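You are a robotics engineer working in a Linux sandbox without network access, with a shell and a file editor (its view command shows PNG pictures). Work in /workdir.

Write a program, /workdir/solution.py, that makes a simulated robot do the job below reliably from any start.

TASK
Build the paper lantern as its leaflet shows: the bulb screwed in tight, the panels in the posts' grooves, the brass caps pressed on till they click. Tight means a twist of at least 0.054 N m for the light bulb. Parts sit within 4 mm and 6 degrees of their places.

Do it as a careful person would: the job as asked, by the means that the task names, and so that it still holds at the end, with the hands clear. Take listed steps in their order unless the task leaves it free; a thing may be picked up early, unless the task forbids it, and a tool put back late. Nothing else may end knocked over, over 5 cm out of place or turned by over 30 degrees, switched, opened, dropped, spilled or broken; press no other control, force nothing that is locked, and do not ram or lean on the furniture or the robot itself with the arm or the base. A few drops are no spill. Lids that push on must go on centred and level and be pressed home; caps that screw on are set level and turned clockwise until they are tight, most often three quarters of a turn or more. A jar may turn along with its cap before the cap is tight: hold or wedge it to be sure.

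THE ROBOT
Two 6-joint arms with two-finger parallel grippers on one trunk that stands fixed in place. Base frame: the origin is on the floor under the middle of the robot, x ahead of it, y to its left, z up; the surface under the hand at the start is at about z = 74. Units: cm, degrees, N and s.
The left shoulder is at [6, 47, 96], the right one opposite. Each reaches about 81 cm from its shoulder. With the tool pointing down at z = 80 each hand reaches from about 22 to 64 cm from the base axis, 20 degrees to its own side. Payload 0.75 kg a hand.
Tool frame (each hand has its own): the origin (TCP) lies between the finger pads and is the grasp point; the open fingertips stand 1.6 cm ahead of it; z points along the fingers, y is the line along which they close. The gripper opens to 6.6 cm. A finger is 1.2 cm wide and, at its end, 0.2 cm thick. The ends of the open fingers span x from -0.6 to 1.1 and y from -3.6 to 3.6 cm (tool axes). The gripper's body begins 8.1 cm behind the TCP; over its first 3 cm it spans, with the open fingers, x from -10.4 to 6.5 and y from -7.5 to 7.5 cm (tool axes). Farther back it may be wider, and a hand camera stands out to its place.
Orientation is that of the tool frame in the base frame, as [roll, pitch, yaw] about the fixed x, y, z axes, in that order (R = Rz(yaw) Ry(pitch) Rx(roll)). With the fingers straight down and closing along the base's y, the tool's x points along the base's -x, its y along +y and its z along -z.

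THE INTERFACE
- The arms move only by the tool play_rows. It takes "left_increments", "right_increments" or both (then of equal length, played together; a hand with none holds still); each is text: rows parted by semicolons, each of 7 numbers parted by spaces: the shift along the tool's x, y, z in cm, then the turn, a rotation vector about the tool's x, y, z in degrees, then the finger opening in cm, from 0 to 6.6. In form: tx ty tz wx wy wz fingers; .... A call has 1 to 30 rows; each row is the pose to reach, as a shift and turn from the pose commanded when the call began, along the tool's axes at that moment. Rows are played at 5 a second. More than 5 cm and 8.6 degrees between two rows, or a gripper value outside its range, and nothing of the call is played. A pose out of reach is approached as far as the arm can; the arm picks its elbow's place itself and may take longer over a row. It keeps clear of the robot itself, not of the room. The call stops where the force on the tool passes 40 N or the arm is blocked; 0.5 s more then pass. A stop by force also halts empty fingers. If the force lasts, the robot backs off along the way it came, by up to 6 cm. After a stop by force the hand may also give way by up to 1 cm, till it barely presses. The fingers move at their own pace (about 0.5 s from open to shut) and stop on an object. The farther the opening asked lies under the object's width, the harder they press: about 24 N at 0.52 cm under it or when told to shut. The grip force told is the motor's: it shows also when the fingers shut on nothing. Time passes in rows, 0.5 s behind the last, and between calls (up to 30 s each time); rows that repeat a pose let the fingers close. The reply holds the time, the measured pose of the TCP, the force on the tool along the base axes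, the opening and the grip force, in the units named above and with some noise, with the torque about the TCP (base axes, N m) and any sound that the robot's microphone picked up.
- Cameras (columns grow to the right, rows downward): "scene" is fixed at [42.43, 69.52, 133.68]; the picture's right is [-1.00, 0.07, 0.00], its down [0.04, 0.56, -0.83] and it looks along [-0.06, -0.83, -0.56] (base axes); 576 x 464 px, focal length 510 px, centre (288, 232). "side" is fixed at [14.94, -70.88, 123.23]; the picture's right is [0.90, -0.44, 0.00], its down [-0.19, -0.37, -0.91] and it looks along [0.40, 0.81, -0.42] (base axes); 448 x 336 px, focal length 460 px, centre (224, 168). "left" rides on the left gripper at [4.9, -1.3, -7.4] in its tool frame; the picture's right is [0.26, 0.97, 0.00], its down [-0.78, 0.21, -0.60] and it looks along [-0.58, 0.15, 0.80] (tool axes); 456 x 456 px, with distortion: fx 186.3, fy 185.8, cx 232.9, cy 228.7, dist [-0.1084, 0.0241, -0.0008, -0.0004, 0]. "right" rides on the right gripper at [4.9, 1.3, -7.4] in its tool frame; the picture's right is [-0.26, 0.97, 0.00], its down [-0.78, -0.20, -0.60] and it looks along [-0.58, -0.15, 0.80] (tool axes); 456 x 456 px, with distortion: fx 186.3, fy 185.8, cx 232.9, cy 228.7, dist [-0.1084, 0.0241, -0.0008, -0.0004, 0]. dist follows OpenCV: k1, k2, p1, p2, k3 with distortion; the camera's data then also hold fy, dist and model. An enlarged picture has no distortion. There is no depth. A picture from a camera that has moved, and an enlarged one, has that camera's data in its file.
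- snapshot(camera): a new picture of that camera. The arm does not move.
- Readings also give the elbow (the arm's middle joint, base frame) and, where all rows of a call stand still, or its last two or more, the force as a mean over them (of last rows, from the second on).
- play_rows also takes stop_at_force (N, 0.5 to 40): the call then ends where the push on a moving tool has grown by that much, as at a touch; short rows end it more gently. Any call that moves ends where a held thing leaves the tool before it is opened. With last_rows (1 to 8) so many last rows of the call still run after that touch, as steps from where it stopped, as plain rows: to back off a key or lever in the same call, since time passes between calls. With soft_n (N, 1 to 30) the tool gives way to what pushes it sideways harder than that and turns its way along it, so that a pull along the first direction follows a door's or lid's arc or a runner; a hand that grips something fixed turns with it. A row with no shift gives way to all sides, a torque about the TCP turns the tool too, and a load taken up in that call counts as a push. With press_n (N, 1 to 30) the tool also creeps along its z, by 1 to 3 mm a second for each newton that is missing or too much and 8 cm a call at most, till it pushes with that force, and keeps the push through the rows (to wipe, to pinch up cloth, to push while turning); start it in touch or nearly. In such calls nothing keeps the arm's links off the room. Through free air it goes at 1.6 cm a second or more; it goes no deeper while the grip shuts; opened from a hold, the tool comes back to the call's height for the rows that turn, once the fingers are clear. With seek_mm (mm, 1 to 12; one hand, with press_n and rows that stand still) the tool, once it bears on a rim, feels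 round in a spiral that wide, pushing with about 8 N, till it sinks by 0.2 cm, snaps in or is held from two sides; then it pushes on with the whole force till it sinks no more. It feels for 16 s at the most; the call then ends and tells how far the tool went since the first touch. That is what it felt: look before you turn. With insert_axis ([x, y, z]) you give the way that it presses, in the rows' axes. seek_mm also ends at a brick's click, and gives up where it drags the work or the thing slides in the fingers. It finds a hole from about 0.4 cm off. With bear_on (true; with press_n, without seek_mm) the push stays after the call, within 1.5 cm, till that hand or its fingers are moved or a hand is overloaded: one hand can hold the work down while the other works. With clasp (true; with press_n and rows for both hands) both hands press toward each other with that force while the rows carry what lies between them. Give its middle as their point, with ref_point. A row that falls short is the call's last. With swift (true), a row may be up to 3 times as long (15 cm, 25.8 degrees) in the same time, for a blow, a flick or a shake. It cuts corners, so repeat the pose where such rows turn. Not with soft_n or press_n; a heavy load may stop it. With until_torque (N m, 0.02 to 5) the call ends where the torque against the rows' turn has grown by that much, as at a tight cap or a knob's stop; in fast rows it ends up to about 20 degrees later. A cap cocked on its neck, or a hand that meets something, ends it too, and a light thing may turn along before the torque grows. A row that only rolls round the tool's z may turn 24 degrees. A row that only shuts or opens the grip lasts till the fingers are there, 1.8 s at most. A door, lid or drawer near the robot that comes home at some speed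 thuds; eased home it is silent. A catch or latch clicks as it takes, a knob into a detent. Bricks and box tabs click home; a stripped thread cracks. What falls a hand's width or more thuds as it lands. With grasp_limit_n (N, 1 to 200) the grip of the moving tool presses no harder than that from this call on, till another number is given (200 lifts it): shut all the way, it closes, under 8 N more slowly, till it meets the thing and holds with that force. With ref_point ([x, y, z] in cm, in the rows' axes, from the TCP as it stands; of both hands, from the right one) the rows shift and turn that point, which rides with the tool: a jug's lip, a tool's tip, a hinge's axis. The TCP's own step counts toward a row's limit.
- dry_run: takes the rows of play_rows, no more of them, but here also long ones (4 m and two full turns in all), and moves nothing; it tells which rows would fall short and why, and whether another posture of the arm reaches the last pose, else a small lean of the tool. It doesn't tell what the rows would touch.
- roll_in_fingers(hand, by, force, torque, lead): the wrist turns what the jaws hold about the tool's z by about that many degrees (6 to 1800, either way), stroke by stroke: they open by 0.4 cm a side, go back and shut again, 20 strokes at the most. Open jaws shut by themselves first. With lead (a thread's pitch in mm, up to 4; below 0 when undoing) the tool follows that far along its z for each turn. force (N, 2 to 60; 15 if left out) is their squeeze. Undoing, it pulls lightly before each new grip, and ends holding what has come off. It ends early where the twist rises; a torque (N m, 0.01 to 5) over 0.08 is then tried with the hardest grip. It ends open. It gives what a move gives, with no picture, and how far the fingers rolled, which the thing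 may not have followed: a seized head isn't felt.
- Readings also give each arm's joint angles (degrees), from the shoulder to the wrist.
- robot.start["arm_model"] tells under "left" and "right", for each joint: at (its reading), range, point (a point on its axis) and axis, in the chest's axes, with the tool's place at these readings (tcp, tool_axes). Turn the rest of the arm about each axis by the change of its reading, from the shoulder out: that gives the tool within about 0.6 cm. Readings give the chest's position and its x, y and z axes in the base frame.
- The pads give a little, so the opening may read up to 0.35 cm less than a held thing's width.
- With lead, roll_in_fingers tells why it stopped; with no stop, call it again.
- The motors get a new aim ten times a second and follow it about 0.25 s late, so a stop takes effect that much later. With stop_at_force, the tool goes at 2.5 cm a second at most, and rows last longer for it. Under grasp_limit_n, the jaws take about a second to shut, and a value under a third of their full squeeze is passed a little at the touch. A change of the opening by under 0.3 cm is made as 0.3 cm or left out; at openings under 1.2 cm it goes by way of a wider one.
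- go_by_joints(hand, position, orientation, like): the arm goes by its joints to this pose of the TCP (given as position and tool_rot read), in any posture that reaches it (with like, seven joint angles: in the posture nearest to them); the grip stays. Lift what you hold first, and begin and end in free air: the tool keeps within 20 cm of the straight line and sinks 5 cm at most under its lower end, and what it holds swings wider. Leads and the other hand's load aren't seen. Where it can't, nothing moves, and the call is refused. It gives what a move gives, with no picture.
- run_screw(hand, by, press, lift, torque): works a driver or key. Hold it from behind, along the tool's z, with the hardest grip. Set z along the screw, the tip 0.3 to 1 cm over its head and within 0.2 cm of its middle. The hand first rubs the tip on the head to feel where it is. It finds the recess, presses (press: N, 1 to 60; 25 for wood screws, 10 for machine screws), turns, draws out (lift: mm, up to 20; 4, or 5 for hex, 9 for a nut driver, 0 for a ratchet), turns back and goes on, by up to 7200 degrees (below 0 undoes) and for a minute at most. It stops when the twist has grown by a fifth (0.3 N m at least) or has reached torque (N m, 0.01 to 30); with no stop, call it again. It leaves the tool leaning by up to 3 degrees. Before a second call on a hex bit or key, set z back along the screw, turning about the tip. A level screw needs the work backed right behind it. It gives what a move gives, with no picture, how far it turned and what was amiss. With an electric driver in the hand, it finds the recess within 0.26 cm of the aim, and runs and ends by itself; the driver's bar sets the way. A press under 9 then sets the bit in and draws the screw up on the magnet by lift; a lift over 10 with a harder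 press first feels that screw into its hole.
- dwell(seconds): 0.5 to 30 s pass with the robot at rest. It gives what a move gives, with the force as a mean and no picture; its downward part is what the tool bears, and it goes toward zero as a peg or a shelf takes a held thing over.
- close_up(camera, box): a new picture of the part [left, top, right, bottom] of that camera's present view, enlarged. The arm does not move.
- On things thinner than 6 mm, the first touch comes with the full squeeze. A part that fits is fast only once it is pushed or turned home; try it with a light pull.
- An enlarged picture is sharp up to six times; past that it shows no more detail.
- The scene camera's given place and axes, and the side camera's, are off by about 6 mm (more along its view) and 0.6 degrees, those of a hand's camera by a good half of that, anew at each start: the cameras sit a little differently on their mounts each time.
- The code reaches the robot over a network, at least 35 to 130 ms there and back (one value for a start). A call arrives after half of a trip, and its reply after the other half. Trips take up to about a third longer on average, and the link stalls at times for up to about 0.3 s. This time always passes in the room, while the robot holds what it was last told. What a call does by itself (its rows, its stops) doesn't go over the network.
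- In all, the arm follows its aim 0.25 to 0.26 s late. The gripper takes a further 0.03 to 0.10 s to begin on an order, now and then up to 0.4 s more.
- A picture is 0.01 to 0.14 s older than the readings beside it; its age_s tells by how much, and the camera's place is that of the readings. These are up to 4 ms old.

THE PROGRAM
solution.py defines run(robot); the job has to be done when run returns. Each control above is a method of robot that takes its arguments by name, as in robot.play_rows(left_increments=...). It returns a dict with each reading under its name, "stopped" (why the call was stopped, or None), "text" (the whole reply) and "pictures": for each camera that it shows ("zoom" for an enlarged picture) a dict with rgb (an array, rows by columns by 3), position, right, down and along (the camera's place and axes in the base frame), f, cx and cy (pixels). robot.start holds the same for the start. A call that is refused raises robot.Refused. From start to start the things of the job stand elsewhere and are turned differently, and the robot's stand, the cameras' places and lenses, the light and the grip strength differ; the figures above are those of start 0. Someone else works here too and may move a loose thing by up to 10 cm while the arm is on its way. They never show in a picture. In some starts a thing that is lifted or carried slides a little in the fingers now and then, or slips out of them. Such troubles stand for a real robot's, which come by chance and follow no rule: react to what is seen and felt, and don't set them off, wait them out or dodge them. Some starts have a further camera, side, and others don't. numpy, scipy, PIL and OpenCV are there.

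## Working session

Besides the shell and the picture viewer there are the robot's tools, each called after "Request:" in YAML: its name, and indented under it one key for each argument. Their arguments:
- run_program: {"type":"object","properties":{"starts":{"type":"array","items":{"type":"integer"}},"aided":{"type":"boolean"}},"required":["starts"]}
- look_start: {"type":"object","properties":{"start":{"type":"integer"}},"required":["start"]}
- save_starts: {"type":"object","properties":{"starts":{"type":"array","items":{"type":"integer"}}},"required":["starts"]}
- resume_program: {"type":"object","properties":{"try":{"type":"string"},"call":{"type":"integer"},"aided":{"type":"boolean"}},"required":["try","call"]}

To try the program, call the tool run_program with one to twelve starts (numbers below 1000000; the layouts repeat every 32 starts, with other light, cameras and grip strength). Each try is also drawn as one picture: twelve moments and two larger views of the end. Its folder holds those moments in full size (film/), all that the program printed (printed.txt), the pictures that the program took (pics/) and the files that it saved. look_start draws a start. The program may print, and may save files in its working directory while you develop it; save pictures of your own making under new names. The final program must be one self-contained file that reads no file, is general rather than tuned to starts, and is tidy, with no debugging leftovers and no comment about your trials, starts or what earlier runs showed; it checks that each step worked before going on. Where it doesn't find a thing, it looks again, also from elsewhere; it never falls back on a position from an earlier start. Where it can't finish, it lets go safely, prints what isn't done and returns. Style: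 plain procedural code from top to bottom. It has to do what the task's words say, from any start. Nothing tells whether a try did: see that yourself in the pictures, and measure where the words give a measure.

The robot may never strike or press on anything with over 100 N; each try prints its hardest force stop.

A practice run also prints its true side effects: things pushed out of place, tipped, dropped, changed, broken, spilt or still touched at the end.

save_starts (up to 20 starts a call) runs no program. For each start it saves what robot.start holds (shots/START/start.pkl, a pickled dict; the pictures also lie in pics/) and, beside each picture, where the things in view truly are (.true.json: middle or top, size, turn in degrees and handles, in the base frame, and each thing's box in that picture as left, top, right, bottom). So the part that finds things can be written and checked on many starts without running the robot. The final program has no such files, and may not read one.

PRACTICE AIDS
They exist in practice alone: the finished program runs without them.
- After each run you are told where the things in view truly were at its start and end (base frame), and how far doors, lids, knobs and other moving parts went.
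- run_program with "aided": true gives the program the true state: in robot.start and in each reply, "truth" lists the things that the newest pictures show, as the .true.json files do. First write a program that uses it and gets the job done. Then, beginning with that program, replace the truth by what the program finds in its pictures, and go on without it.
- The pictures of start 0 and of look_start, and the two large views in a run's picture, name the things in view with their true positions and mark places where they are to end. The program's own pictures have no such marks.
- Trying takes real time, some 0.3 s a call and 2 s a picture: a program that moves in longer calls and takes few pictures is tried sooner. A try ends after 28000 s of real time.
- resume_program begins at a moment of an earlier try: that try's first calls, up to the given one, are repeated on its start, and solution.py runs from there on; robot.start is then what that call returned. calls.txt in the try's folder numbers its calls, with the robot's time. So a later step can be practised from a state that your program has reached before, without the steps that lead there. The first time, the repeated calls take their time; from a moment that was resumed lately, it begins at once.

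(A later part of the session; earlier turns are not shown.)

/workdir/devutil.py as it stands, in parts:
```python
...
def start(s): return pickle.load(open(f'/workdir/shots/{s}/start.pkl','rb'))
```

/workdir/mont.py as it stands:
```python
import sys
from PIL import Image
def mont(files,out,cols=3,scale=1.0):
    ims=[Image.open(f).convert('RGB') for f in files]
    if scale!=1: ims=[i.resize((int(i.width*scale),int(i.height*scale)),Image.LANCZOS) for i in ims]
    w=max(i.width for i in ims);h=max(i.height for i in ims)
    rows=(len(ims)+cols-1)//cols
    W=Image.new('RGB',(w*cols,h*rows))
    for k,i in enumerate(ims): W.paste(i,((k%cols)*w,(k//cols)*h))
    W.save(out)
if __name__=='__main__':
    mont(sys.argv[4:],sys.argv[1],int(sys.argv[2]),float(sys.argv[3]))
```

```bash
cd /workdir; cat > dev/kin0.py <<'EOF'
import numpy as np, pickle
from scipy.spatial.transform import Rotation as Rot
np.set_printoptions(precision=2,suppress=True,linewidth=200)
def pose(p,rpy):
    T=np.eye(4);T[:3,:3]=Rot.from_euler('xyz',rpy,degrees=True).as_matrix();T[:3,3]=p;return T
def rz(a):
    c,s=np.cos(a),np.sin(a);return np.array([[c,-s,0,0],[s,c,0,0],[0,0,1,0],[0,0,0,1.]])
def ry(a):
    c,s=np.cos(a),np.sin(a);return np.array([[c,0,s,0],[0,1,0,0],[-s,0,c,0],[0,0,0,1.]])
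def rx(a):
    c,s=np.cos(a),np.sin(a);return np.array([[1,0,0,0],[0,c,-s,0],[0,s,c,0],[0,0,0,1.]])
def tr(x,y,z):
    T=np.eye(4);T[:3,3]=x,y,z;return T
SH={'left':np.array([6,47,96.]),'right':np.array([6,-47,96.])}
def fk(h,q):
    return tr(*SH[h])@rz(q[0])@ry(q[1])@tr(5.955,0,30)@ry(q[2])@tr(0,0,30)@rz(q[3])@ry(q[4])@rz(q[5])@tr(0,0,19.975)
def ik(h,T,near=None):
    w=T[:3,3]-19.975*T[:3,2]-SH[h]
    L1=np.hypot(5.955,30);a0=np.arctan2(5.955,30)
    d=np.linalg.norm(w);c=(d*d-L1*L1-900)/(60*L1)
    if abs(c)>1: return None
    b=np.arccos(c)
    q1=np.arctan2(w[1],w[0]);q2=np.arctan2(np.hypot(w[0],w[1]),w[2])-np.arctan2(30*np.sin(b),L1+30*np.cos(b))-a0;q3=b+a0
    M=(rz(q1)@ry(q2+q3))[:3,:3].T@T[:3,:3]
    q5=np.arccos(np.clip(M[2,2],-1,1));q4=np.arctan2(M[1,2],M[0,2]);q6=np.arctan2(M[2,1],-M[2,0])
    A=np.array([q1,q2,q3,q4,q5,q6]);B=np.array([q1,q2,q3,q4+np.pi,-q5,q6+np.pi]);B=(B+np.pi)%(2*np.pi)-np.pi
    if near is None: return A
    return A if np.abs(A-near).sum()<np.abs(B-near).sum() else B
def qread(h,r):
    q=np.radians(np.array(r[h+'_joint angles'])[[0,1,3,4,5,6]])
    return q*([-1,1,1,-1,1,-1] if h=='left' else 1)
class Arm:
    def __init__(s,robot,h):
        s.robot=robot;s.h=h;st=robot.start;s.q=ik(h,pose(st[h+'_position'],st[h+'_tool_rot']),qread(h,st));s.w=6.6;s.log=[]
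    def goq(s,q,w=None,hold=0,step=3.0,**kw):
        h=s.h
        if w is not None: s.w=w
        T0=fk(h,s.q);T1=fk(h,q)
        n=int(max(1,np.ceil(np.linalg.norm(T1[:3,3]-T0[:3,3])/step*1.2),np.ceil(np.degrees(np.abs(q-s.q)).sum()/8)))
        Ts=[fk(h,s.q+(q-s.q)*k/n) for k in range(1,n+1)]+[T1]*hold
        r=s.play(T0,Ts,**kw);s.q=q.copy();return s.rec(r)
    def play(s,T0,Ts,**kw):
        while Ts:
            rows=[]
            for T in Ts[:30]:
                D=np.linalg.inv(T0)@T;rows.append(list(D[:3,3])+list(Rot.from_matrix(D[:3,:3]).as_rotvec(degrees=True))+[s.w])
            r=s.robot.play_rows(**{s.h+'_increments':';'.join(' '.join('%.4f'%v for v in x) for x in rows)},**kw)
            T0=Ts[:30][-1];Ts=Ts[30:]
        return r
    def rec(s,r):
        h=s.h;s.r=r;s.T=pose(r[h+'_position'],r[h+'_tool_rot']);s.qm=ik(h,s.T,s.q)
        s.log.append((s.q.copy(),s.qm,qread(h,r),r[h+'_force'],r['time_s'],r['stopped']));return r
    def line(s,T1,w=None,hold=0,step=1.5,**kw):
        h=s.h
        if w is not None: s.w=w
        T0=fk(h,s.q);D=np.linalg.inv(T0)@T1;rv=Rot.from_matrix(D[:3,:3]).as_rotvec()
        n=int(max(1,np.ceil(np.linalg.norm(D[:3,3])/step),np.ceil(np.degrees(np.linalg.norm(rv))/6)))
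        Ts=[];q=s.q
        for k in range(1,n+1):
            E=np.eye(4);E[:3,3]=D[:3,3]*k/n;E[:3,:3]=Rot.from_rotvec(rv*k/n).as_matrix();Ts.append(T0@E);q=ik(h,Ts[-1],q)
        r=s.play(T0,Ts+[T1]*hold,**kw);s.q=q;return s.rec(r)
def tool(p,az,tilt,flip=False):
    # fingers point down, leaning by tilt toward azimuth az
    T=tr(*p)@rz(np.radians(az))@ry(np.radians(180-tilt))
    return T@rz(np.pi) if flip else T
EOF
cat dev/kin0.py > solution.py; cat >> solution.py <<'EOF'
def run(robot):
    A=Arm(robot,'right')
    out={}
    for name,T in (('a',tool([40,-15,100],40,0)),('b',tool([50,-5,98],45,50))):
        q0=ik('right',T,A.q);A.goq(q0);A.log=[]
        for j in range(6):
            for d in [3,0,-3,0]+list(np.arange(1,9)*0.04)+list(0.32-np.arange(1,16)*0.1)+[0]:
                q=q0.copy();q[j]+=np.radians(d);A.goq(q)
        out[name]=(q0,A.log)
    pickle.dump(out,open('jl.pkl','wb'))
EOF
```

```text
(no output)
```

Request:
run_program:
  starts: [0]

```text
start 0: the program ran to its end; ended at 289 s after 338 calls; force stops 0; side effects: none; picture: runs/004_start0/film.png
truly, at the start (base frame, cm): lantern base middle [49.4, 0.5, 76.4], turned 94.0 degrees; lantern post middle [35.5, 23.3, 82.8], turned -90.0 degrees; lantern post middle [35.5, 18.1, 82.8], turned 90.0 degrees; lantern post middle [35.5, 12.9, 82.8], turned 0.0 degrees; lantern post middle [35.5, 7.7, 82.8], turned -90.0 degrees; paper panel middle [47.3, 20.0, 81.1], turned -90.0 degrees; paper panel middle [51.7, 20.0, 81.1], turned -90.0 degrees; paper panel middle [55.3, 20.0, 81.1], turned -90.0 degrees; paper panel middle [59.7, 20.0, 81.1], turned -90.0 degrees; lantern top frame middle [54.3, -17.5, 76.3], turned -88.0 degrees; light bulb middle [41.3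, -21.4, 75.5], turned 72.0 degrees; brass post cap middle [32.6, 1.3, 74.8], turned -7.0 degrees; brass post cap middle [42.9, 22.5, 74.8], turned 21.0 degrees; brass post cap middle [29.8, -8.8, 74.8], turned 36.0 degrees; brass post cap middle [62.2, -6.9, 74.8], turned -163.0 degrees; yellow valve middle [36.6, -29.3, 78.2], turned -90.0 degrees
truly, at the end (base frame, cm): lantern base middle [49.4, 0.5, 76.4], turned 94.0 degrees; lantern post middle [35.5, 23.3, 82.8], turned -90.0 degrees; lantern post middle [35.5, 18.1, 82.8], turned 90.0 degrees; lantern post middle [35.5, 12.9, 82.8], turned 0.0 degrees; lantern post middle [35.5, 7.7, 82.8], turned -90.0 degrees; paper panel middle [47.3, 20.0, 81.1], turned -90.0 degrees; paper panel middle [51.7, 20.0, 81.1], turned -90.0 degrees; paper panel middle [55.3, 20.0, 81.1], turned -90.0 degrees; paper panel middle [59.7, 20.0, 81.1], turned -90.0 degrees; lantern top frame middle [54.3, -17.5, 76.3], turned -88.0 degrees; light bulb middle [41.3, -21.4, 75.5], turned 72.0 degrees; brass post cap middle [32.6, 1.3, 74.8], turned -7.0 degrees; brass post cap middle [42.9, 22.5, 74.8], turned 21.0 degrees; brass post cap middle [29.8, -8.8, 74.8], turned 36.0 degrees; brass post cap middle [62.2, -6.9, 74.8], turned -163.0 degrees; blue valve middle [53.4, -29.3, 78.2], turned -90.0 degrees
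```

```bash
cd /workdir; ls runs/004*; python3 -c "
import pickle,numpy as np,glob
np.set_printoptions(precision=2,suppress=True,linewidth=250)
o=pickle.load(open(glob.glob('runs/004*/jl.pkl')[0],'rb'))
for n,(q0,L) in o.items():
    print(n,np.degrees(q0))
    for j in range(6):
        l=L[j*28:(j+1)*28]
        if j==0: print('cmd',np.degrees([x[0][j]-q0[j] for x in l]))
        print(j,'  ',np.degrees([x[1][j]-q0[j] for x in l]))
    print(np.degrees(np.std([x[1]-x[2] for x in L],0)),np.degrees(np.mean([x[1]-x[2] for x in L],0)))
"
```

```text
calls.txt
film
film.png
jl.pkl
pics
printed.txt
solution.py
a [43.26 21.94 71.16 -0.   86.89  3.26]
cmd [ 3.    0.   -3.    0.    0.04  0.08  0.12  0.16  0.2   0.24  0.28  0.32  0.22  0.12  0.02 -0.08 -0.18 -0.28 -0.38 -0.48 -0.58 -0.68 -0.78 -0.88 -0.98 -1.08 -1.18  0.  ]
0    [ 3.01 -0.3  -3.06  0.06  0.06  0.06  0.04  0.04  0.04  0.06  0.06  0.06  0.06  0.06  0.06  0.06 -0.01 -0.14 -0.26 -0.44 -0.44 -0.51 -0.53 -0.64 -0.73 -0.81 -1.01 -0.19]
1    [ 1.87  0.85 -2.24 -1.05 -0.66 -0.67 -0.67 -0.67 -0.67 -0.48 -0.46 -0.49 -0.48 -0.49 -0.47 -0.49 -0.48 -0.48 -0.48 -0.48 -0.48 -0.47 -0.47 -0.52 -0.52 -0.47 -0.47 -0.52]
2    [ 3.17  0.88 -1.79  0.08  0.35  0.35  0.35  0.46  0.7   0.7   0.72  0.73  0.73  0.73  0.75  0.67  0.6   0.56  0.52  0.1   0.01 -0.06 -0.19 -0.32 -0.31 -0.37 -0.45  0.2 ]
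3    [ 2.98  0.68 -2.33  0.09  0.19  0.28  0.28  0.28  0.28  0.28  0.28  0.28  0.28  0.28  0.28  0.28  0.28  0.08  0.08  0.08  0.08 -0.22 -0.22 -0.22 -0.41 -0.41 -0.41  0.39]
4    [ 2.09 -0.04 -2.95 -0.59 -0.49 -0.49 -0.51 -0.51 -0.51 -0.51 -0.51  0.31  0.32 -0.05 -0.05 -0.05 -0.28 -0.28 -0.28 -0.66 -0.66 -0.66 -1.1  -1.1  -1.1  -1.32 -1.31 -0.84]
5    [ 2.31 -0.01 -3.22 -0.3  -0.3  -0.3  -0.3  -0.3  -0.3  -0.3  -0.3  -0.3  -0.3  -0.3  -0.3  -0.3  -0.3  -0.3  -0.6  -0.6  -0.6  -0.7  -1.   -1.   -1.   -1.   -1.4  -0.5 ]
[0.03 0.04 0.06 0.03 0.05 0.05] [ 0.01 -0.04  0.03 -0.01 -0.06  0.05]
b [43.22 23.37 86.78  4.01 19.91 -4.91]
cmd [ 3.    0.   -3.    0.    0.04  0.08  0.12  0.16  0.2   0.24  0.28  0.32  0.22  0.12  0.02 -0.08 -0.18 -0.28 -0.38 -0.48 -0.58 -0.68 -0.78 -0.88 -0.98 -1.08 -1.18  0.  ]
0    [ 2.99 -0.16 -3.36 -0.04 -0.03 -0.03 -0.03  0.07  0.08  0.07  0.07  0.04  0.09  0.01 -0.   -0.02 -0.18 -0.3  -0.47 -0.48 -0.56 -0.55 -0.74 -0.95 -0.95 -1.07 -1.14 -0.23]
1    [ 1.9   0.77 -2.25 -1.09 -1.03 -1.03 -0.81 -0.71 -0.66 -0.62 -0.62 -0.58 -0.5  -0.51 -0.5  -0.52 -0.52 -0.52 -0.52 -0.51 -0.51 -0.49 -0.48 -0.48 -0.5  -0.53 -0.53 -0.51]
2    [ 3.22  1.26 -1.67  0.37  0.47  0.47  0.54  0.64  0.64  0.59  0.59  0.59  0.58  0.63  0.63  0.61  0.41  0.33  0.15  0.19  0.19  0.04 -0.03 -0.14 -0.45 -0.54 -0.46  0.27]
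3    [ 4.16  1.55 -1.35  1.19  0.94  0.94  0.94  0.94  0.94  0.94  0.94  0.94  1.48  1.54  1.54  1.54  1.04  0.59  0.59  0.59  0.59  2.37  2.07  2.07  1.59  1.32  1.32  1.4 ]
4    [ 2.52  0.28 -2.82 -0.36 -0.3  -0.3  -0.3  -0.3  -0.1  -0.1  -0.13 -0.13 -0.13 -0.13  0.12 -0.1  -0.1  -0.3  -0.39 -0.39 -0.6  -0.6  -0.62 -0.84 -0.86 -0.86 -1.2  -0.89]
5    [ 1.9  -0.35 -3.27 -1.29 -1.17 -1.22 -1.2  -1.2  -1.2  -1.2  -1.1  -1.1  -1.1  -1.1  -1.1  -1.1  -1.1  -1.1  -1.1  -2.45 -2.42 -2.42 -2.08 -2.08 -1.87 -1.47 -1.47 -1.05]
[0.04 0.03 0.04 0.16 0.05 0.18] [ 0.01 -0.02  0.02 -0.01 -0.07  0.06]
```

```bash
cd /workdir; cat >> dev/kin0.py <<'EOF'
def project(pic,P):
    d=np.atleast_2d(P)-pic['position'];x=d@pic['right'];y=d@pic['down'];z=d@pic['along'];x=x/z;y=y/z
    if 'dist' in pic and pic['dist'] is not None:
        k1,k2,p1,p2,_=pic['dist'];r2=x*x+y*y;g=1+k1*r2+k2*r2*r2;x,y=x*g,y*g
    return np.c_[pic['f']*x+pic['cx'],pic.get('fy',pic['f'])*y+pic['cy']]
def zoom(robot,cam,pic,P,half):
    u,v=project(pic,P)[0];H,W=pic['rgb'].shape[:2];hu=half*W/H
    u=np.clip(u,hu,W-hu);v=np.clip(v,half,H-half)
    return robot.close_up(camera=cam,box=[int(u-hu),int(v-half),int(u+hu),int(v+half)])['pictures']['zoom']
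def snap(robot,cam): return robot.snapshot(camera=cam)['pictures'][cam]
EOF
cat dev/kin0.py > solution.py; cat >> solution.py <<'EOF'
def run(robot):
    L=Arm(robot,'left');R=Arm(robot,'right')
    R.goq(ik('right',tool([33,-25,102],40,0),R.q))
    def view(A,T,pts,half=38):
        A.goq(ik(A.h,T,A.q));p=snap(robot,A.h)
        for P in pts: z=zoom(robot,A.h,p,np.array(P),half)
        return z
    z=view(L,tool([38.5,19.5,104],0,0),[])if 0 else None
    L.goq(ik('left',tool([38.5,19.5,104],0,0),L.q))
    z=view(L,tool([39.5,19.5,96],0,0),[[35.5,18.1,90.5]])
    print({k:v for k,v in z.items() if k!='rgb'})
    view(L,tool([37,15,96],-45,0),[[35.5,18.1,90.5],[35.5,12.9,90.5]])
    view(L,tool([44,22,96],-45,10),[[47.3,24.5,87.5],[47.3,15.5,87.5],[47.3,24.5,75]])
    L.goq(ik('left',tool([35,30,104],0,0),L.q))
    view(R,tool([42,-8,92],45,10),[])
    view(R,tool([44,-7,83],45,20),[[44.3,-5.4,76.5],[49.4,0.5,78]])
    view(R,tool([44,-7,92],45,10),[])
    view(R,tool([33,-7,88],30,10),[])
    view(R,tool([33,-7,81],30,10),[[29.8,-8.8,74.8]])
    p=snap(robot,'scene');zoom(robot,'scene',p,np.array([33,-7,90]),70)
    p=snap(robot,'side');zoom(robot,'side',p,np.array([33,-7,90]),90)
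EOF
```

```text
(no output)
```

Request:
run_program:
  starts: [0]

```text
start 0: the program crashed; ended at 18 s after 17 calls; force stops 0; side effects: none; picture: runs/005_start0/film.png
truly, at the start (base frame, cm): lantern base middle [49.4, 0.5, 76.4], turned 94.0 degrees; lantern post middle [35.5, 23.3, 82.8], turned -90.0 degrees; lantern post middle [35.5, 18.1, 82.8], turned 90.0 degrees; lantern post middle [35.5, 12.9, 82.8], turned 0.0 degrees; lantern post middle [35.5, 7.7, 82.8], turned -90.0 degrees; paper panel middle [47.3, 20.0, 81.1], turned -90.0 degrees; paper panel middle [51.7, 20.0, 81.1], turned -90.0 degrees; paper panel middle [55.3, 20.0, 81.1], turned -90.0 degrees; paper panel middle [59.7, 20.0, 81.1], turned -90.0 degrees; lantern top frame middle [54.3, -17.5, 76.3], turned -88.0 degrees; light bulb middle [41.3, -21.4, 75.5], turned 72.0 degrees; brass post cap middle [32.6, 1.3, 74.8], turned -7.0 degrees; brass post cap middle [42.9, 22.5, 74.8], turned 21.0 degrees; brass post cap middle [29.8, -8.8, 74.8], turned 36.0 degrees; brass post cap middle [62.2, -6.9, 74.8], turned -163.0 degrees; yellow valve middle [36.6, -29.3, 78.2], turned -90.0 degrees
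truly, at the end (base frame, cm): lantern base middle [49.4, 0.5, 76.4], turned 94.0 degrees; lantern post middle [35.5, 23.3, 82.8], turned -90.0 degrees; lantern post middle [35.5, 18.1, 82.8], turned 90.0 degrees; lantern post middle [35.5, 12.9, 82.8], turned 0.0 degrees; lantern post middle [35.5, 7.7, 82.8], turned -90.0 degrees; paper panel middle [47.3, 20.0, 81.1], turned -90.0 degrees; paper panel middle [51.7, 20.0, 81.1], turned -90.0 degrees; paper panel middle [55.3, 20.0, 81.1], turned -90.0 degrees; paper panel middle [59.7, 20.0, 81.1], turned -90.0 degrees; lantern top frame middle [54.3, -17.5, 76.3], turned -88.0 degrees; light bulb middle [41.3, -21.4, 75.5], turned 72.0 degrees; brass post cap middle [32.6, 1.3, 74.8], turned -7.0 degrees; brass post cap middle [42.9, 22.5, 74.8], turned 21.0 degrees; brass post cap middle [29.8, -8.8, 74.8], turned 36.0 degrees; brass post cap middle [62.2, -6.9, 74.8], turned -163.0 degrees; white valve middle [42.2, -29.3, 78.2], turned -90.0 degrees
{'position': array([ 34.61,  18.15, 103.91]), 'right': array([-0.25,  0.97, -0.01]), 'down': array([0.77, 0.21, 0.6 ]), 'along': array([ 0.58,  0.14, -0.8 ]), 'f': 975.6, 'cx': 244.0, 'cy': 882.6, 'age_s': 0.041}
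Traceback (most recent call last):
  File "solution.py", line 90, in run
    view(R,tool([42,-8,92],45,10),[])
    ~~~~^^^^^^^^^^^^^^^^^^^^^^^^^^^^^
  File "solution.py", line 82, in view
    return z
           ^
UnboundLocalError: cannot access local variable 'z' where it is not associated with a value
```

```bash
cd /workdir; python3 mont.py /tmp/m.png 4 1 runs/005*/pics/*zoom*.png
```

```text
(no output)
```

View /tmp/m.png

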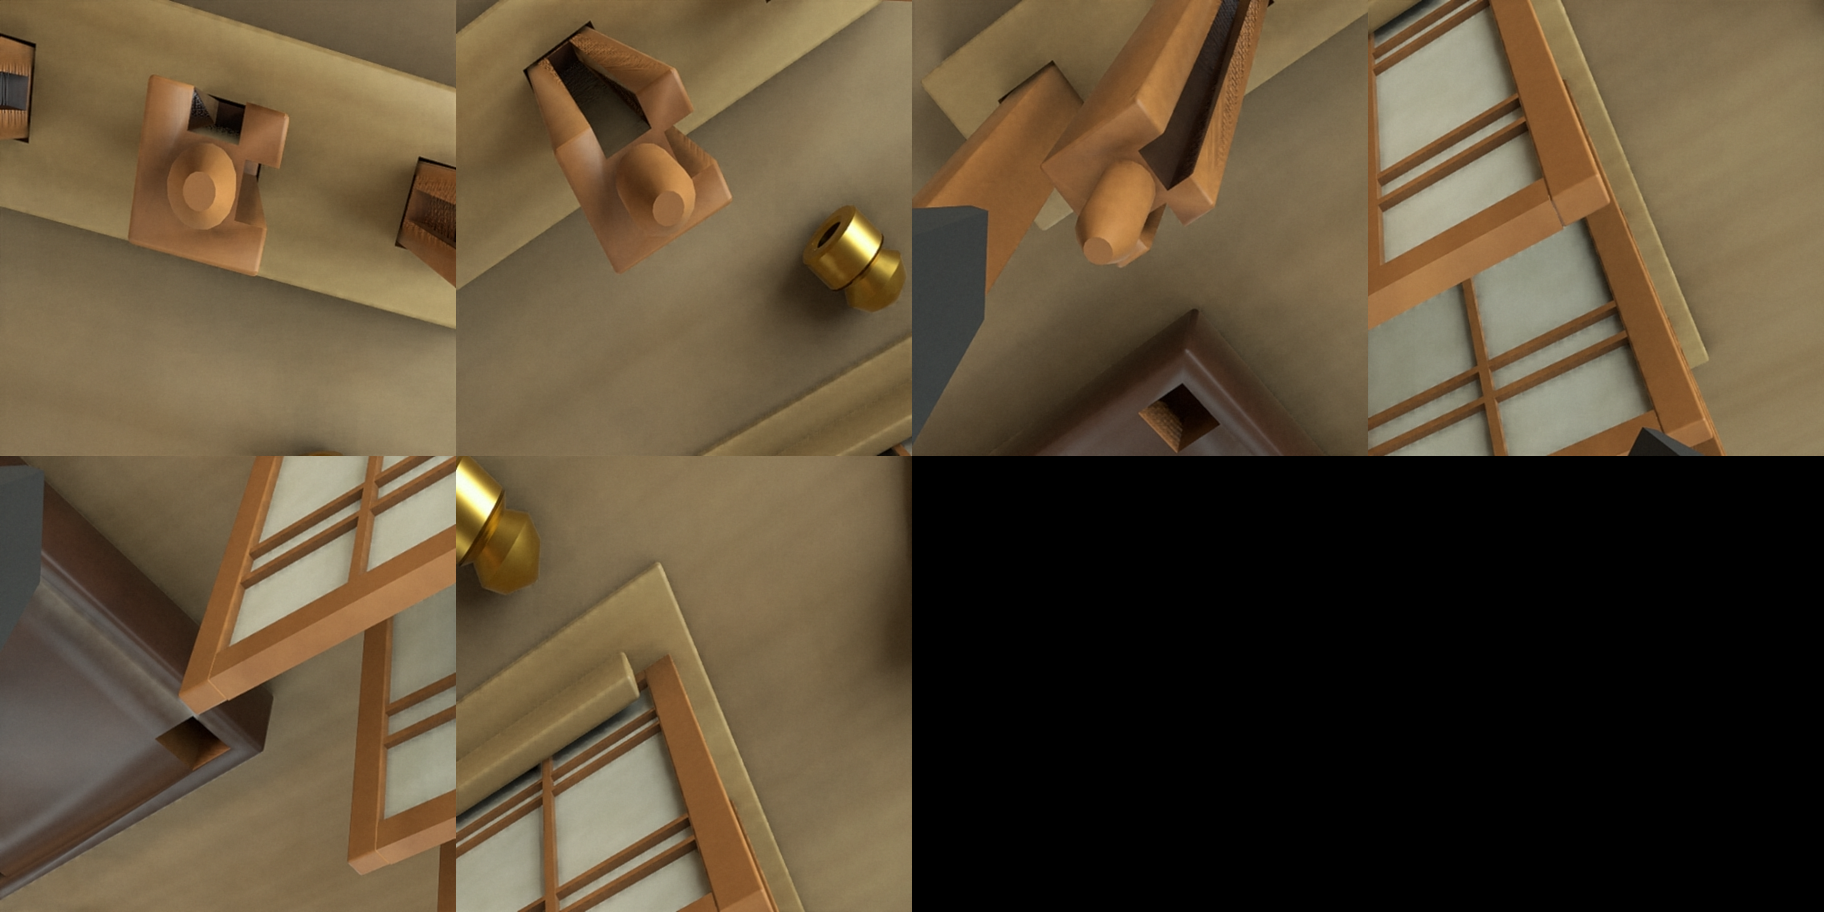

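```bash
cd /workdir; cat dev/kin0.py > solution.py; cat >> solution.py <<'EOF'
def run(robot):
    L=Arm(robot,'left');R=Arm(robot,'right')
    R.goq(ik('right',tool([33,-25,102],40,0),R.q))
    L.goq(ik('left',tool([30,40,104],0,0),L.q))
    def view(A,T,pts,half=38):
        A.goq(ik(A.h,T,A.q));p=snap(robot,A.h)
        for P in pts: z=zoom(robot,A.h,p,np.array(P),half)
    view(R,tool([44,-7,92],45,20),[[49.4,0.5,76.5]],80)
    view(R,tool([45,-6,84],45,20),[[44.3,-5.4,76.5],[49.4,0.5,78]])
    view(R,tool([48,-20,88],30,10),[[54.3,-17.5,75]],90)
    view(R,tool([40,-24,83],20,10),[[41.3,-21.4,75.5]],60)
    view(R,tool([33,-7,88],30,10),[])
    view(R,tool([33,-7,80],30,10),[[29.8,-8.8,74.8]])
    view(R,tool([35,-10,92],0,0),[])
    p=snap(robot,'scene');zoom(robot,'scene',p,np.array([37,-10,102]),90)
    R.goq(ik('right',tool([35,-10,92],90,0),R.q),w=0)
    p=snap(robot,'scene');zoom(robot,'scene',p,np.array([35,-10,102]),90)
    p=snap(robot,'right')
    R.goq(ik('right',tool([40,-4,90],30,30),R.q))
    R.line(tool([40,-4,77],30,30))
    for k in range(8):
        r=R.line(tool([41+k,-4+0.6*k,77],30,30),step=0.5)
        print(r['right_position'],r['right_force'],r['stopped'])
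    R.line(tool([44,-4,92],30,30))
EOF
```

```text
(no output)
```

Request:
run_program:
  starts: [0]

```text
start 0: the program ran to its end; ended at 49 s after 39 calls; force stops 0; side effects: none; picture: runs/006_start0/film.png
truly, at the start (base frame, cm): lantern base middle [49.4, 0.5, 76.4], turned 94.0 degrees; lantern post middle [35.5, 23.3, 82.8], turned -90.0 degrees; lantern post middle [35.5, 18.1, 82.8], turned 90.0 degrees; lantern post middle [35.5, 12.9, 82.8], turned 0.0 degrees; lantern post middle [35.5, 7.7, 82.8], turned -90.0 degrees; paper panel middle [47.3, 20.0, 81.1], turned -90.0 degrees; paper panel middle [51.7, 20.0, 81.1], turned -90.0 degrees; paper panel middle [55.3, 20.0, 81.1], turned -90.0 degrees; paper panel middle [59.7, 20.0, 81.1], turned -90.0 degrees; lantern top frame middle [54.3, -17.5, 76.3], turned -88.0 degrees; light bulb middle [41.3, -21.4, 75.5], turned 72.0 degrees; brass post cap middle [32.6, 1.3, 74.8], turned -7.0 degrees; brass post cap middle [42.9, 22.5, 74.8], turned 21.0 degrees; brass post cap middle [29.8, -8.8, 74.8], turned 36.0 degrees; brass post cap middle [62.2, -6.9, 74.8], turned -163.0 degrees; yellow valve middle [36.6, -29.3, 78.2], turned -90.0 degrees
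truly, at the end (base frame, cm): lantern base middle [54.3, 1.1, 76.4], turned 95.0 degrees; lantern post middle [35.5, 23.3, 82.8], turned -90.0 degrees; lantern post middle [35.5, 18.1, 82.8], turned 90.0 degrees; lantern post middle [35.5, 12.9, 82.8], turned 0.0 degrees; lantern post middle [35.5, 7.7, 82.8], turned -90.0 degrees; paper panel middle [47.3, 20.0, 81.1], turned -90.0 degrees; paper panel middle [51.7, 20.0, 81.1], turned -90.0 degrees; paper panel middle [55.3, 20.0, 81.1], turned -90.0 degrees; paper panel middle [59.7, 20.0, 81.1], turned -90.0 degrees; lantern top frame middle [54.3, -17.5, 76.3], turned -88.0 degrees; light bulb middle [41.3, -21.4, 75.5], turned 72.0 degrees; brass post cap middle [32.6, 1.3, 74.8], turned -7.0 degrees; brass post cap middle [42.9, 22.5, 74.8], turned 21.0 degrees; brass post cap middle [29.8, -8.8, 74.8], turned 36.0 degrees; brass post cap middle [62.2, -6.9, 74.8], turned -163.0 degrees; white valve middle [42.2, -29.3, 78.2], turned -90.0 degrees
[40.85, -3.92, 77.44] [-3.6, -5.4, 2.6] None
[41.37, -3.09, 77.27] [-6.6, -6.1, 3.4] None
[41.64, -2.08, 77.1] [-9.3, -7.2, 2.9] None
[42.32, -1.25, 77.1] [-9.3, -7.1, 1.8] None
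[43.28, -0.6, 77.06] [-9.4, -7.4, 3.1] None
[44.19, 0.08, 77.03] [-10.4, -6.9, 2.2] None
[45.13, 0.8, 77.09] [-9.3, -8.5, 2.7] None
[46.08, 1.48, 77.15] [-11.4, -8.5, 2.8] None
```

```bash
cd /workdir; python3 mont.py /tmp/m.png 3 1 runs/006*/pics/*zoom*.png $(ls runs/006*/pics/*right.png | tail -1)
```

```text
(no output)
```

View /tmp/m.png

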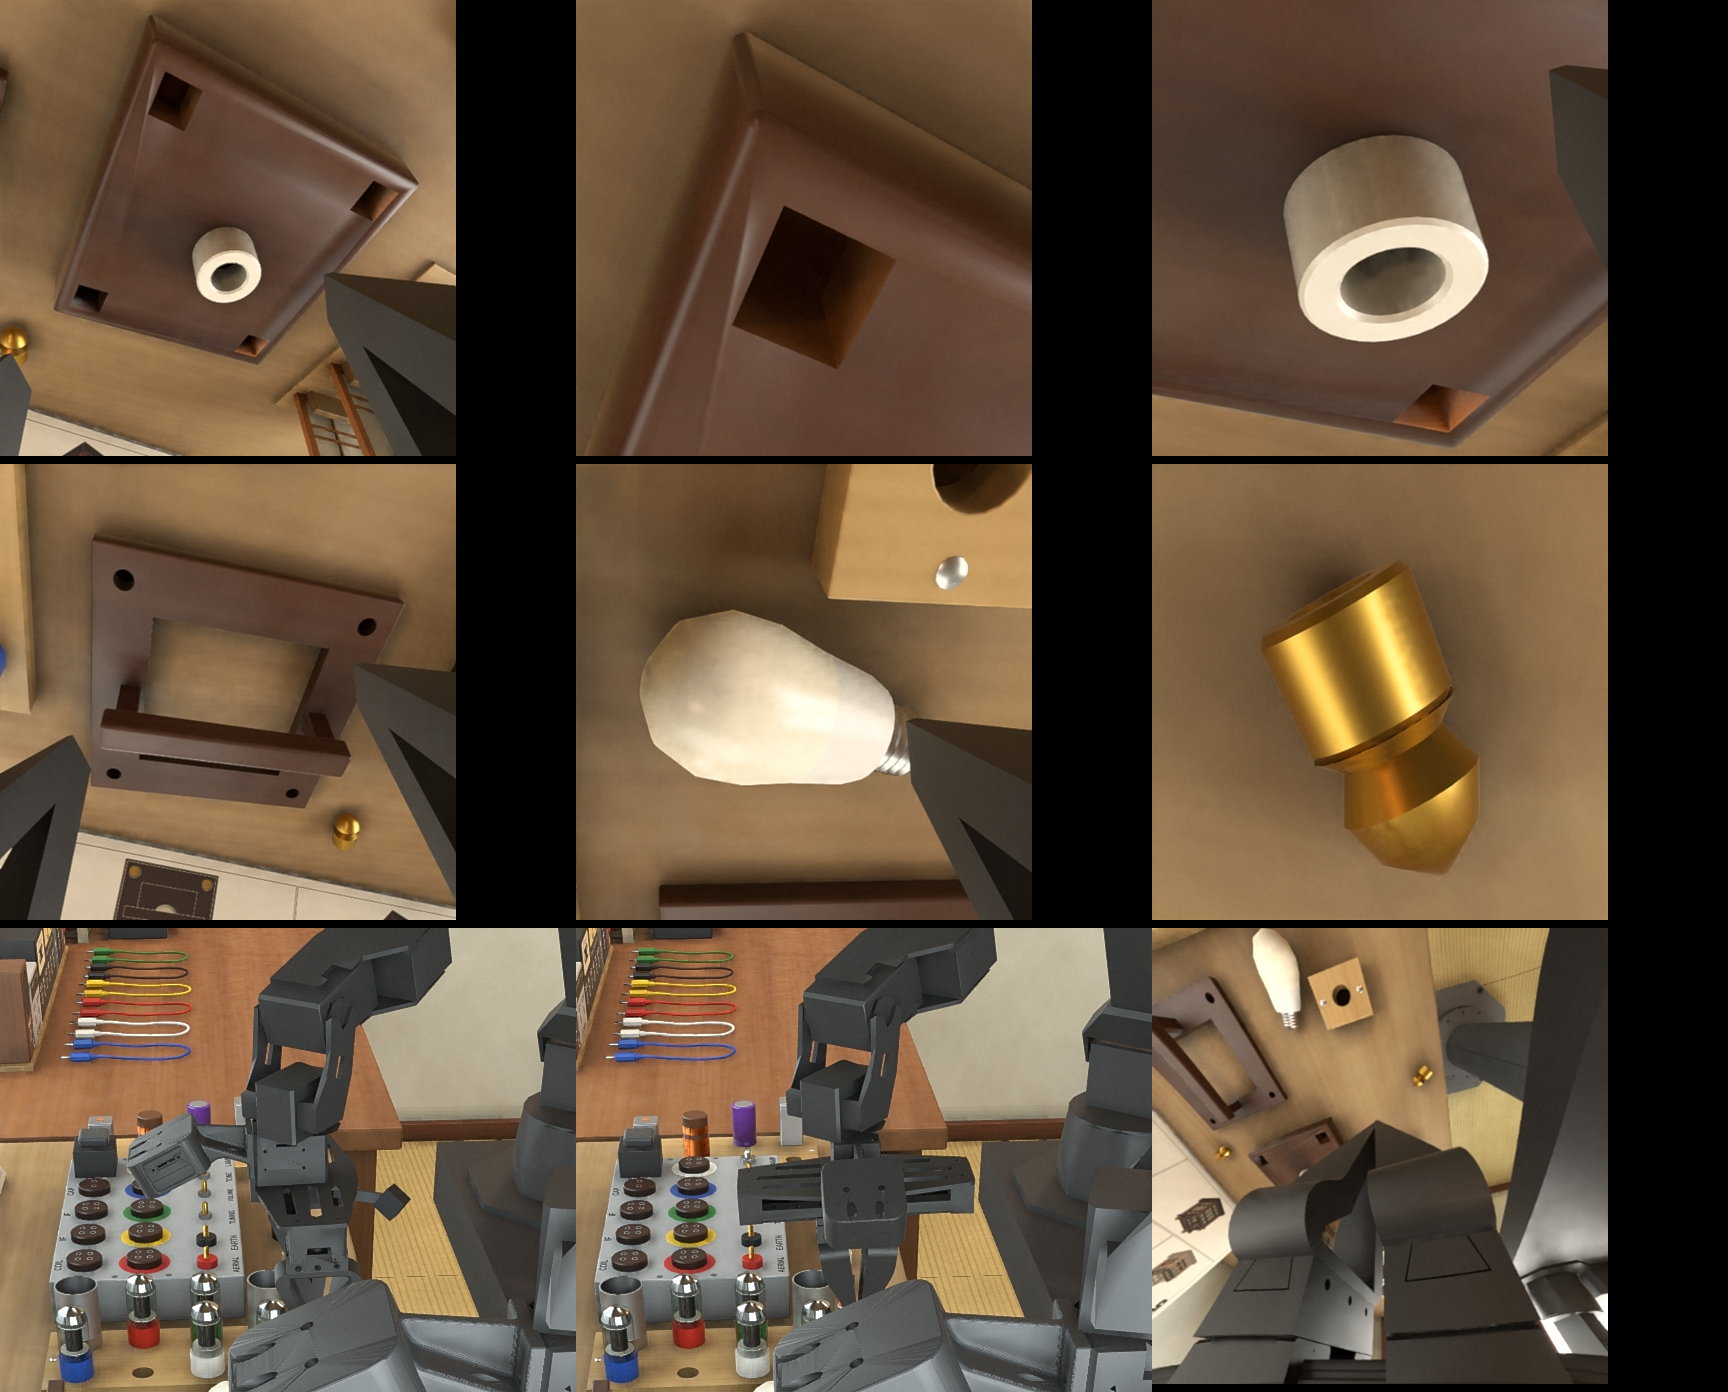

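```bash
cd /workdir
cat dev/kin0.py > solution.py; cat >> solution.py <<'EOF'
def run(robot):
    rng=np.random.default_rng(1)
    A={h:Arm(robot,h) for h in SH}
    park={'left':tool([22,45,112],-10,20),'right':tool([22,-45,112],10,20)}
    for h in SH: A[h].goq(ik(h,park[h],A[h].q))
    tru=robot.start['truth'];recs=[]
    B=np.array([t['centre'] for t in tru if t['name']=='lantern base'][0])
    F=np.array([t['centre'] for t in tru if t['name']=='lantern top frame'][0])
    def rec(h,p): recs.append((h,p,{k:{a:b for a,b in A[k].r.items() if a not in('pictures','text','truth')} for k in SH},{k:A[k].q for k in SH}))
    for c in ('scene','side'):
        if c in robot.start['pictures']:
            p=robot.start['pictures'][c]
            for X in (B,F,[tru[1]['centre'][0],tru[1]['centre'][1]-7,83]):
                d=np.linalg.norm(X-p['position']);rec(c,zoom(robot,c,p,np.array(X),11*p['f']/d))
    lim=np.radians([[-175,175],[-100,66],[20,170],[-170,170],[-100,120],[-170,170]])
    for h in SH:
        a=A[h];n=0;rec(h,snap(robot,h))
        while n<36:
            p=B+[rng.uniform(-25,5),rng.uniform(-22,22),rng.uniform(21,30)]
            rad=np.degrees(np.arctan2(*(p-SH[h])[1::-1]))
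            T=tool(p,rad+rng.uniform(-60,60),rng.uniform(-5,55))@rz(np.radians(rng.uniform(-1,1)*(150 if n%3==0 else 20)))
            q=ik(h,T,a.q)
            if q is None or (q<lim[:,0]).any() or (q>lim[:,1]).any() or q[4]<0.25: continue
            d=T[:3,:3].T@(B-p)-[4.9,1.3 if h=='right' else -1.3,-7.4];d/=np.linalg.norm(d)
            if d@[-0.3,0,0.954]<np.cos(np.radians(22)): continue
            if min(fk(h,a.q+(q-a.q)*t)[2,3] for t in np.linspace(0,1,12))<96 or max(fk(h,a.q+(q-a.q)*t)[0,3] for t in np.linspace(0,1,12))>62: continue
            a.goq(q,hold=1);n+=1
            s=1 if h=='right' else -1
            M=np.array([[-0.26*s,0.97,0],[-0.78,-0.205*s,-0.6],[-0.58,-0.15*s,0.8]])@a.T[:3,:3].T
            pic=dict(robot.start['pictures'][h],position=a.T[:3,:3]@[4.9,1.3*s,-7.4]+a.T[:3,3],right=M[0],down=M[1],along=M[2])
            rec(h,zoom(robot,h,pic,B,100))
        a.goq(ik(h,tool(a.T[:3,3]*[.8,1,1]+[0,0,6],rad,10),a.q)) if ik(h,tool(a.T[:3,3]*[.8,1,1]+[0,0,6],rad,10),a.q) is not None else 0
        a.goq(ik(h,park[h],a.q))
    pickle.dump((tru,recs),open('cal.pkl','wb'))
EOF
```

```text
(no output)
```

Request:
run_program:
  starts: [0,1,3]
  aided: true

```text
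start 0: the program ran to its end; ended at 440 s after 175 calls; force stops 0; side effects: none; picture: runs/007_start0/film.png
truly, at the start (base frame, cm): lantern base middle [49.4, 0.5, 76.4], turned 94.0 degrees; lantern post middle [35.5, 23.3, 82.8], turned -90.0 degrees; lantern post middle [35.5, 18.1, 82.8], turned 90.0 degrees; lantern post middle [35.5, 12.9, 82.8], turned 0.0 degrees; lantern post middle [35.5, 7.7, 82.8], turned -90.0 degrees; paper panel middle [47.3, 20.0, 81.1], turned -90.0 degrees; paper panel middle [51.7, 20.0, 81.1], turned -90.0 degrees; paper panel middle [55.3, 20.0, 81.1], turned -90.0 degrees; paper panel middle [59.7, 20.0, 81.1], turned -90.0 degrees; lantern top frame middle [54.3, -17.5, 76.3], turned -88.0 degrees; light bulb middle [41.3, -21.4, 75.5], turned 72.0 degrees; brass post cap middle [32.6, 1.3, 74.8], turned -7.0 degrees; brass post cap middle [42.9, 22.5, 74.8], turned 21.0 degrees; brass post cap middle [29.8, -8.8, 74.8], turned 36.0 degrees; brass post cap middle [62.2, -6.9, 74.8], turned -163.0 degrees; yellow valve middle [36.6, -29.3, 78.2], turned -90.0 degrees
truly, at the end (base frame, cm): lantern base middle [49.4, 0.5, 76.4], turned 94.0 degrees; lantern post middle [35.5, 23.3, 82.8], turned -90.0 degrees; lantern post middle [35.5, 18.1, 82.8], turned 90.0 degrees; lantern post middle [35.5, 12.9, 82.8], turned 0.0 degrees; lantern post middle [35.5, 7.7, 82.8], turned -90.0 degrees; paper panel middle [47.3, 20.0, 81.1], turned -90.0 degrees; paper panel middle [51.7, 20.0, 81.1], turned -90.0 degrees; paper panel middle [55.3, 20.0, 81.1], turned -90.0 degrees; paper panel middle [59.7, 20.0, 81.1], turned -90.0 degrees; lantern top frame middle [54.3, -17.5, 76.3], turned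 -88.0 degrees; light bulb middle [41.3, -21.4, 75.5], turned 72.0 degrees; brass post cap middle [32.6, 1.3, 74.8], turned -7.0 degrees; brass post cap middle [42.9, 22.5, 74.8], turned 21.0 degrees; brass post cap middle [29.8, -8.8, 74.8], turned 36.0 degrees; brass post cap middle [62.2, -6.9, 74.8], turned -163.0 degrees; tube shield middle [36.6, -34.8, 78.3], turned 90.0 degrees

start 1: the program ran to its end; ended at 420 s after 172 calls; force stops 0; side effects: none; picture: runs/007_start1/film.png
truly, at the start (base frame, cm): lantern base middle [54.1, -18.1, 76.4], turned -177.0 degrees; lantern post middle [35.5, 3.3, 82.8], turned -90.0 degrees; lantern post middle [35.5, -1.9, 82.8], turned 90.0 degrees; lantern post middle [35.5, -7.1, 82.8], turned 0.0 degrees; lantern post middle [35.5, -12.3, 82.8], turned -90.0 degrees; paper panel middle [47.3, 0.0, 81.1], turned -90.0 degrees; paper panel middle [51.7, 0.0, 81.1], turned -90.0 degrees; paper panel middle [55.3, 0.0, 81.1], turned -90.0 degrees; paper panel middle [59.7, 0.0, 81.1], turned -90.0 degrees; lantern top frame middle [55.1, -36.8, 76.3], turned -112.0 degrees; light bulb middle [31.8, -36.8, 75.5], turned 71.0 degrees; brass post cap middle [43.0, -27.9, 74.8], turned -53.0 degrees; brass post cap middle [41.8, 6.1, 74.8], turned 105.0 degrees; brass post cap middle [38.3, -30.0, 74.8], turned -10.0 degrees; brass post cap middle [37.3, -18.5, 74.8], turned -93.0 degrees; carousel platter middle [49.5, 21.5, 76.3], turned -90.0 degrees
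truly, at the end (base frame, cm): lantern base middle [54.1, -18.1, 76.4], turned -177.0 degrees; lantern post middle [35.5, 3.3, 82.8], turned -90.0 degrees; lantern post middle [35.5, -1.9, 82.8], turned 90.0 degrees; lantern post middle [35.5, -7.1, 82.8], turned 0.0 degrees; lantern post middle [35.5, -12.3, 82.8], turned -90.0 degrees; paper panel middle [47.3, 0.0, 81.1], turned -90.0 degrees; paper panel middle [51.7, 0.0, 81.1], turned -90.0 degrees; paper panel middle [55.3, 0.0, 81.1], turned -90.0 degrees; paper panel middle [59.7, 0.0, 81.1], turned -90.0 degrees; lantern top frame middle [55.1, -36.8, 76.3], turned -112.0 degrees; light bulb middle [31.8, -36.8, 75.5], turned 71.0 degrees; brass post cap middle [43.0, -27.9, 74.8], turned -53.0 degrees; brass post cap middle [41.8, 6.1, 74.8], turned 105.0 degrees; brass post cap middle [38.3, -30.0, 74.8], turned -10.0 degrees; brass post cap middle [37.3, -18.5, 74.8], turned -93.0 degrees; carousel column middle [33.5, 43.0, 77.6], turned 90.0 degrees

start 3: the program ran to its end; ended at 437 s after 175 calls; force stops 0; side effects: none; picture: runs/007_start3/film.png
truly, at the start (base frame, cm): lantern base middle [53.0, -2.2, 76.4], turned 19.0 degrees; lantern post middle [30.5, 18.3, 82.8], turned -90.0 degrees; lantern post middle [30.5, 13.1, 82.8], turned 90.0 degrees; lantern post middle [30.5, 7.9, 82.8], turned 0.0 degrees; lantern post middle [30.5, 2.7, 82.8], turned -90.0 degrees; paper panel middle [42.3, 15.0, 81.1], turned -90.0 degrees; paper panel middle [46.7, 15.0, 81.1], turned -90.0 degrees; paper panel middle [50.3, 15.0, 81.1], turned -90.0 degrees; paper panel middle [54.7, 15.0, 81.1], turned -90.0 degrees; lantern top frame middle [53.3, -20.4, 76.3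], turned -96.0 degrees; light bulb middle [39.3, 2.0, 75.5], turned 54.0 degrees; brass post cap middle [41.7, -17.3, 74.8], turned 153.0 degrees; brass post cap middle [36.2, -12.8, 74.8], turned -29.0 degrees; brass post cap middle [40.9, -9.5, 74.8], turned 121.0 degrees; brass post cap middle [39.1, -27.0, 74.8], turned 0.0 degrees; yellow valve middle [31.6, -34.3, 78.2], turned -90.0 degrees
truly, at the end (base frame, cm): lantern base middle [53.0, -2.2, 76.4], turned 19.0 degrees; lantern post middle [30.5, 18.3, 82.8], turned -90.0 degrees; lantern post middle [30.5, 13.1, 82.8], turned 90.0 degrees; lantern post middle [30.5, 7.9, 82.8], turned 0.0 degrees; lantern post middle [30.5, 2.7, 82.8], turned -90.0 degrees; paper panel middle [42.3, 15.0, 81.1], turned -90.0 degrees; paper panel middle [46.7, 15.0, 81.1], turned -90.0 degrees; paper panel middle [50.3, 15.0, 81.1], turned -90.0 degrees; paper panel middle [54.7, 15.0, 81.1], turned -90.0 degrees; lantern top frame middle [53.3, -20.4, 76.3], turned -96.0 degrees; light bulb middle [39.3, 2.0, 75.5], turned 54.0 degrees; brass post cap middle [41.7, -17.3, 74.8], turned 153.0 degrees; brass post cap middle [36.2, -12.8, 74.8], turned -29.0 degrees; brass post cap middle [40.9, -9.5, 74.8], turned 121.0 degrees; brass post cap middle [39.1, -27.0, 74.8], turned 0.0 degrees; tube shield middle [31.6, -39.8, 78.3], turned 90.0 degrees
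```

```bash
cd /workdir; ls runs; du -sh runs; df -h /workdir | tail -1
```

```text
002_start5
003_start0
004_start0
005_start0
006_start0
007_start0
007_start1
007_start3
266M	runs
/dev/vda        252G  1.7G   80G   3% /
```

```bash
cd /workdir; ls runs/007_start0 dev; python3 - <<'EOF'
import pickle,numpy as np
from PIL import Image
tru,recs=pickle.load(open('runs/007_start1/cal.pkl','rb'))
print(len(recs))
ims=[r[1]['rgb'] for r in recs]
W=Image.new('RGB',(1500,900))
idx=[0,1,2,3,4,5,8,12,20,30,45,50,55,60,70]
for k,i in enumerate(idx):
    im=Image.fromarray(ims[i]); im.thumbnail((300,300)); W.paste(im,((k%5)*300,(k//5)*300))
W.save('/tmp/m.png')
print({k:v for k,v in recs[8][1].items() if k!='rgb'})
EOF
```

```text
dev:
kin0.py

runs/007_start0:
cal.pkl
calls.txt
film
film.png
pics
printed.txt
solution.py
80
{'position': array([ 31.17,  10.38, 107.22]), 'right': array([ 0.8183,  0.5457, -0.1803]), 'down': array([ 0.3511, -0.2264,  0.9086]), 'along': array([ 0.455 , -0.8069, -0.3768]), 'f': 381.8, 'cx': 144.7, 'cy': 358.5, 'age_s': 0.041}
```

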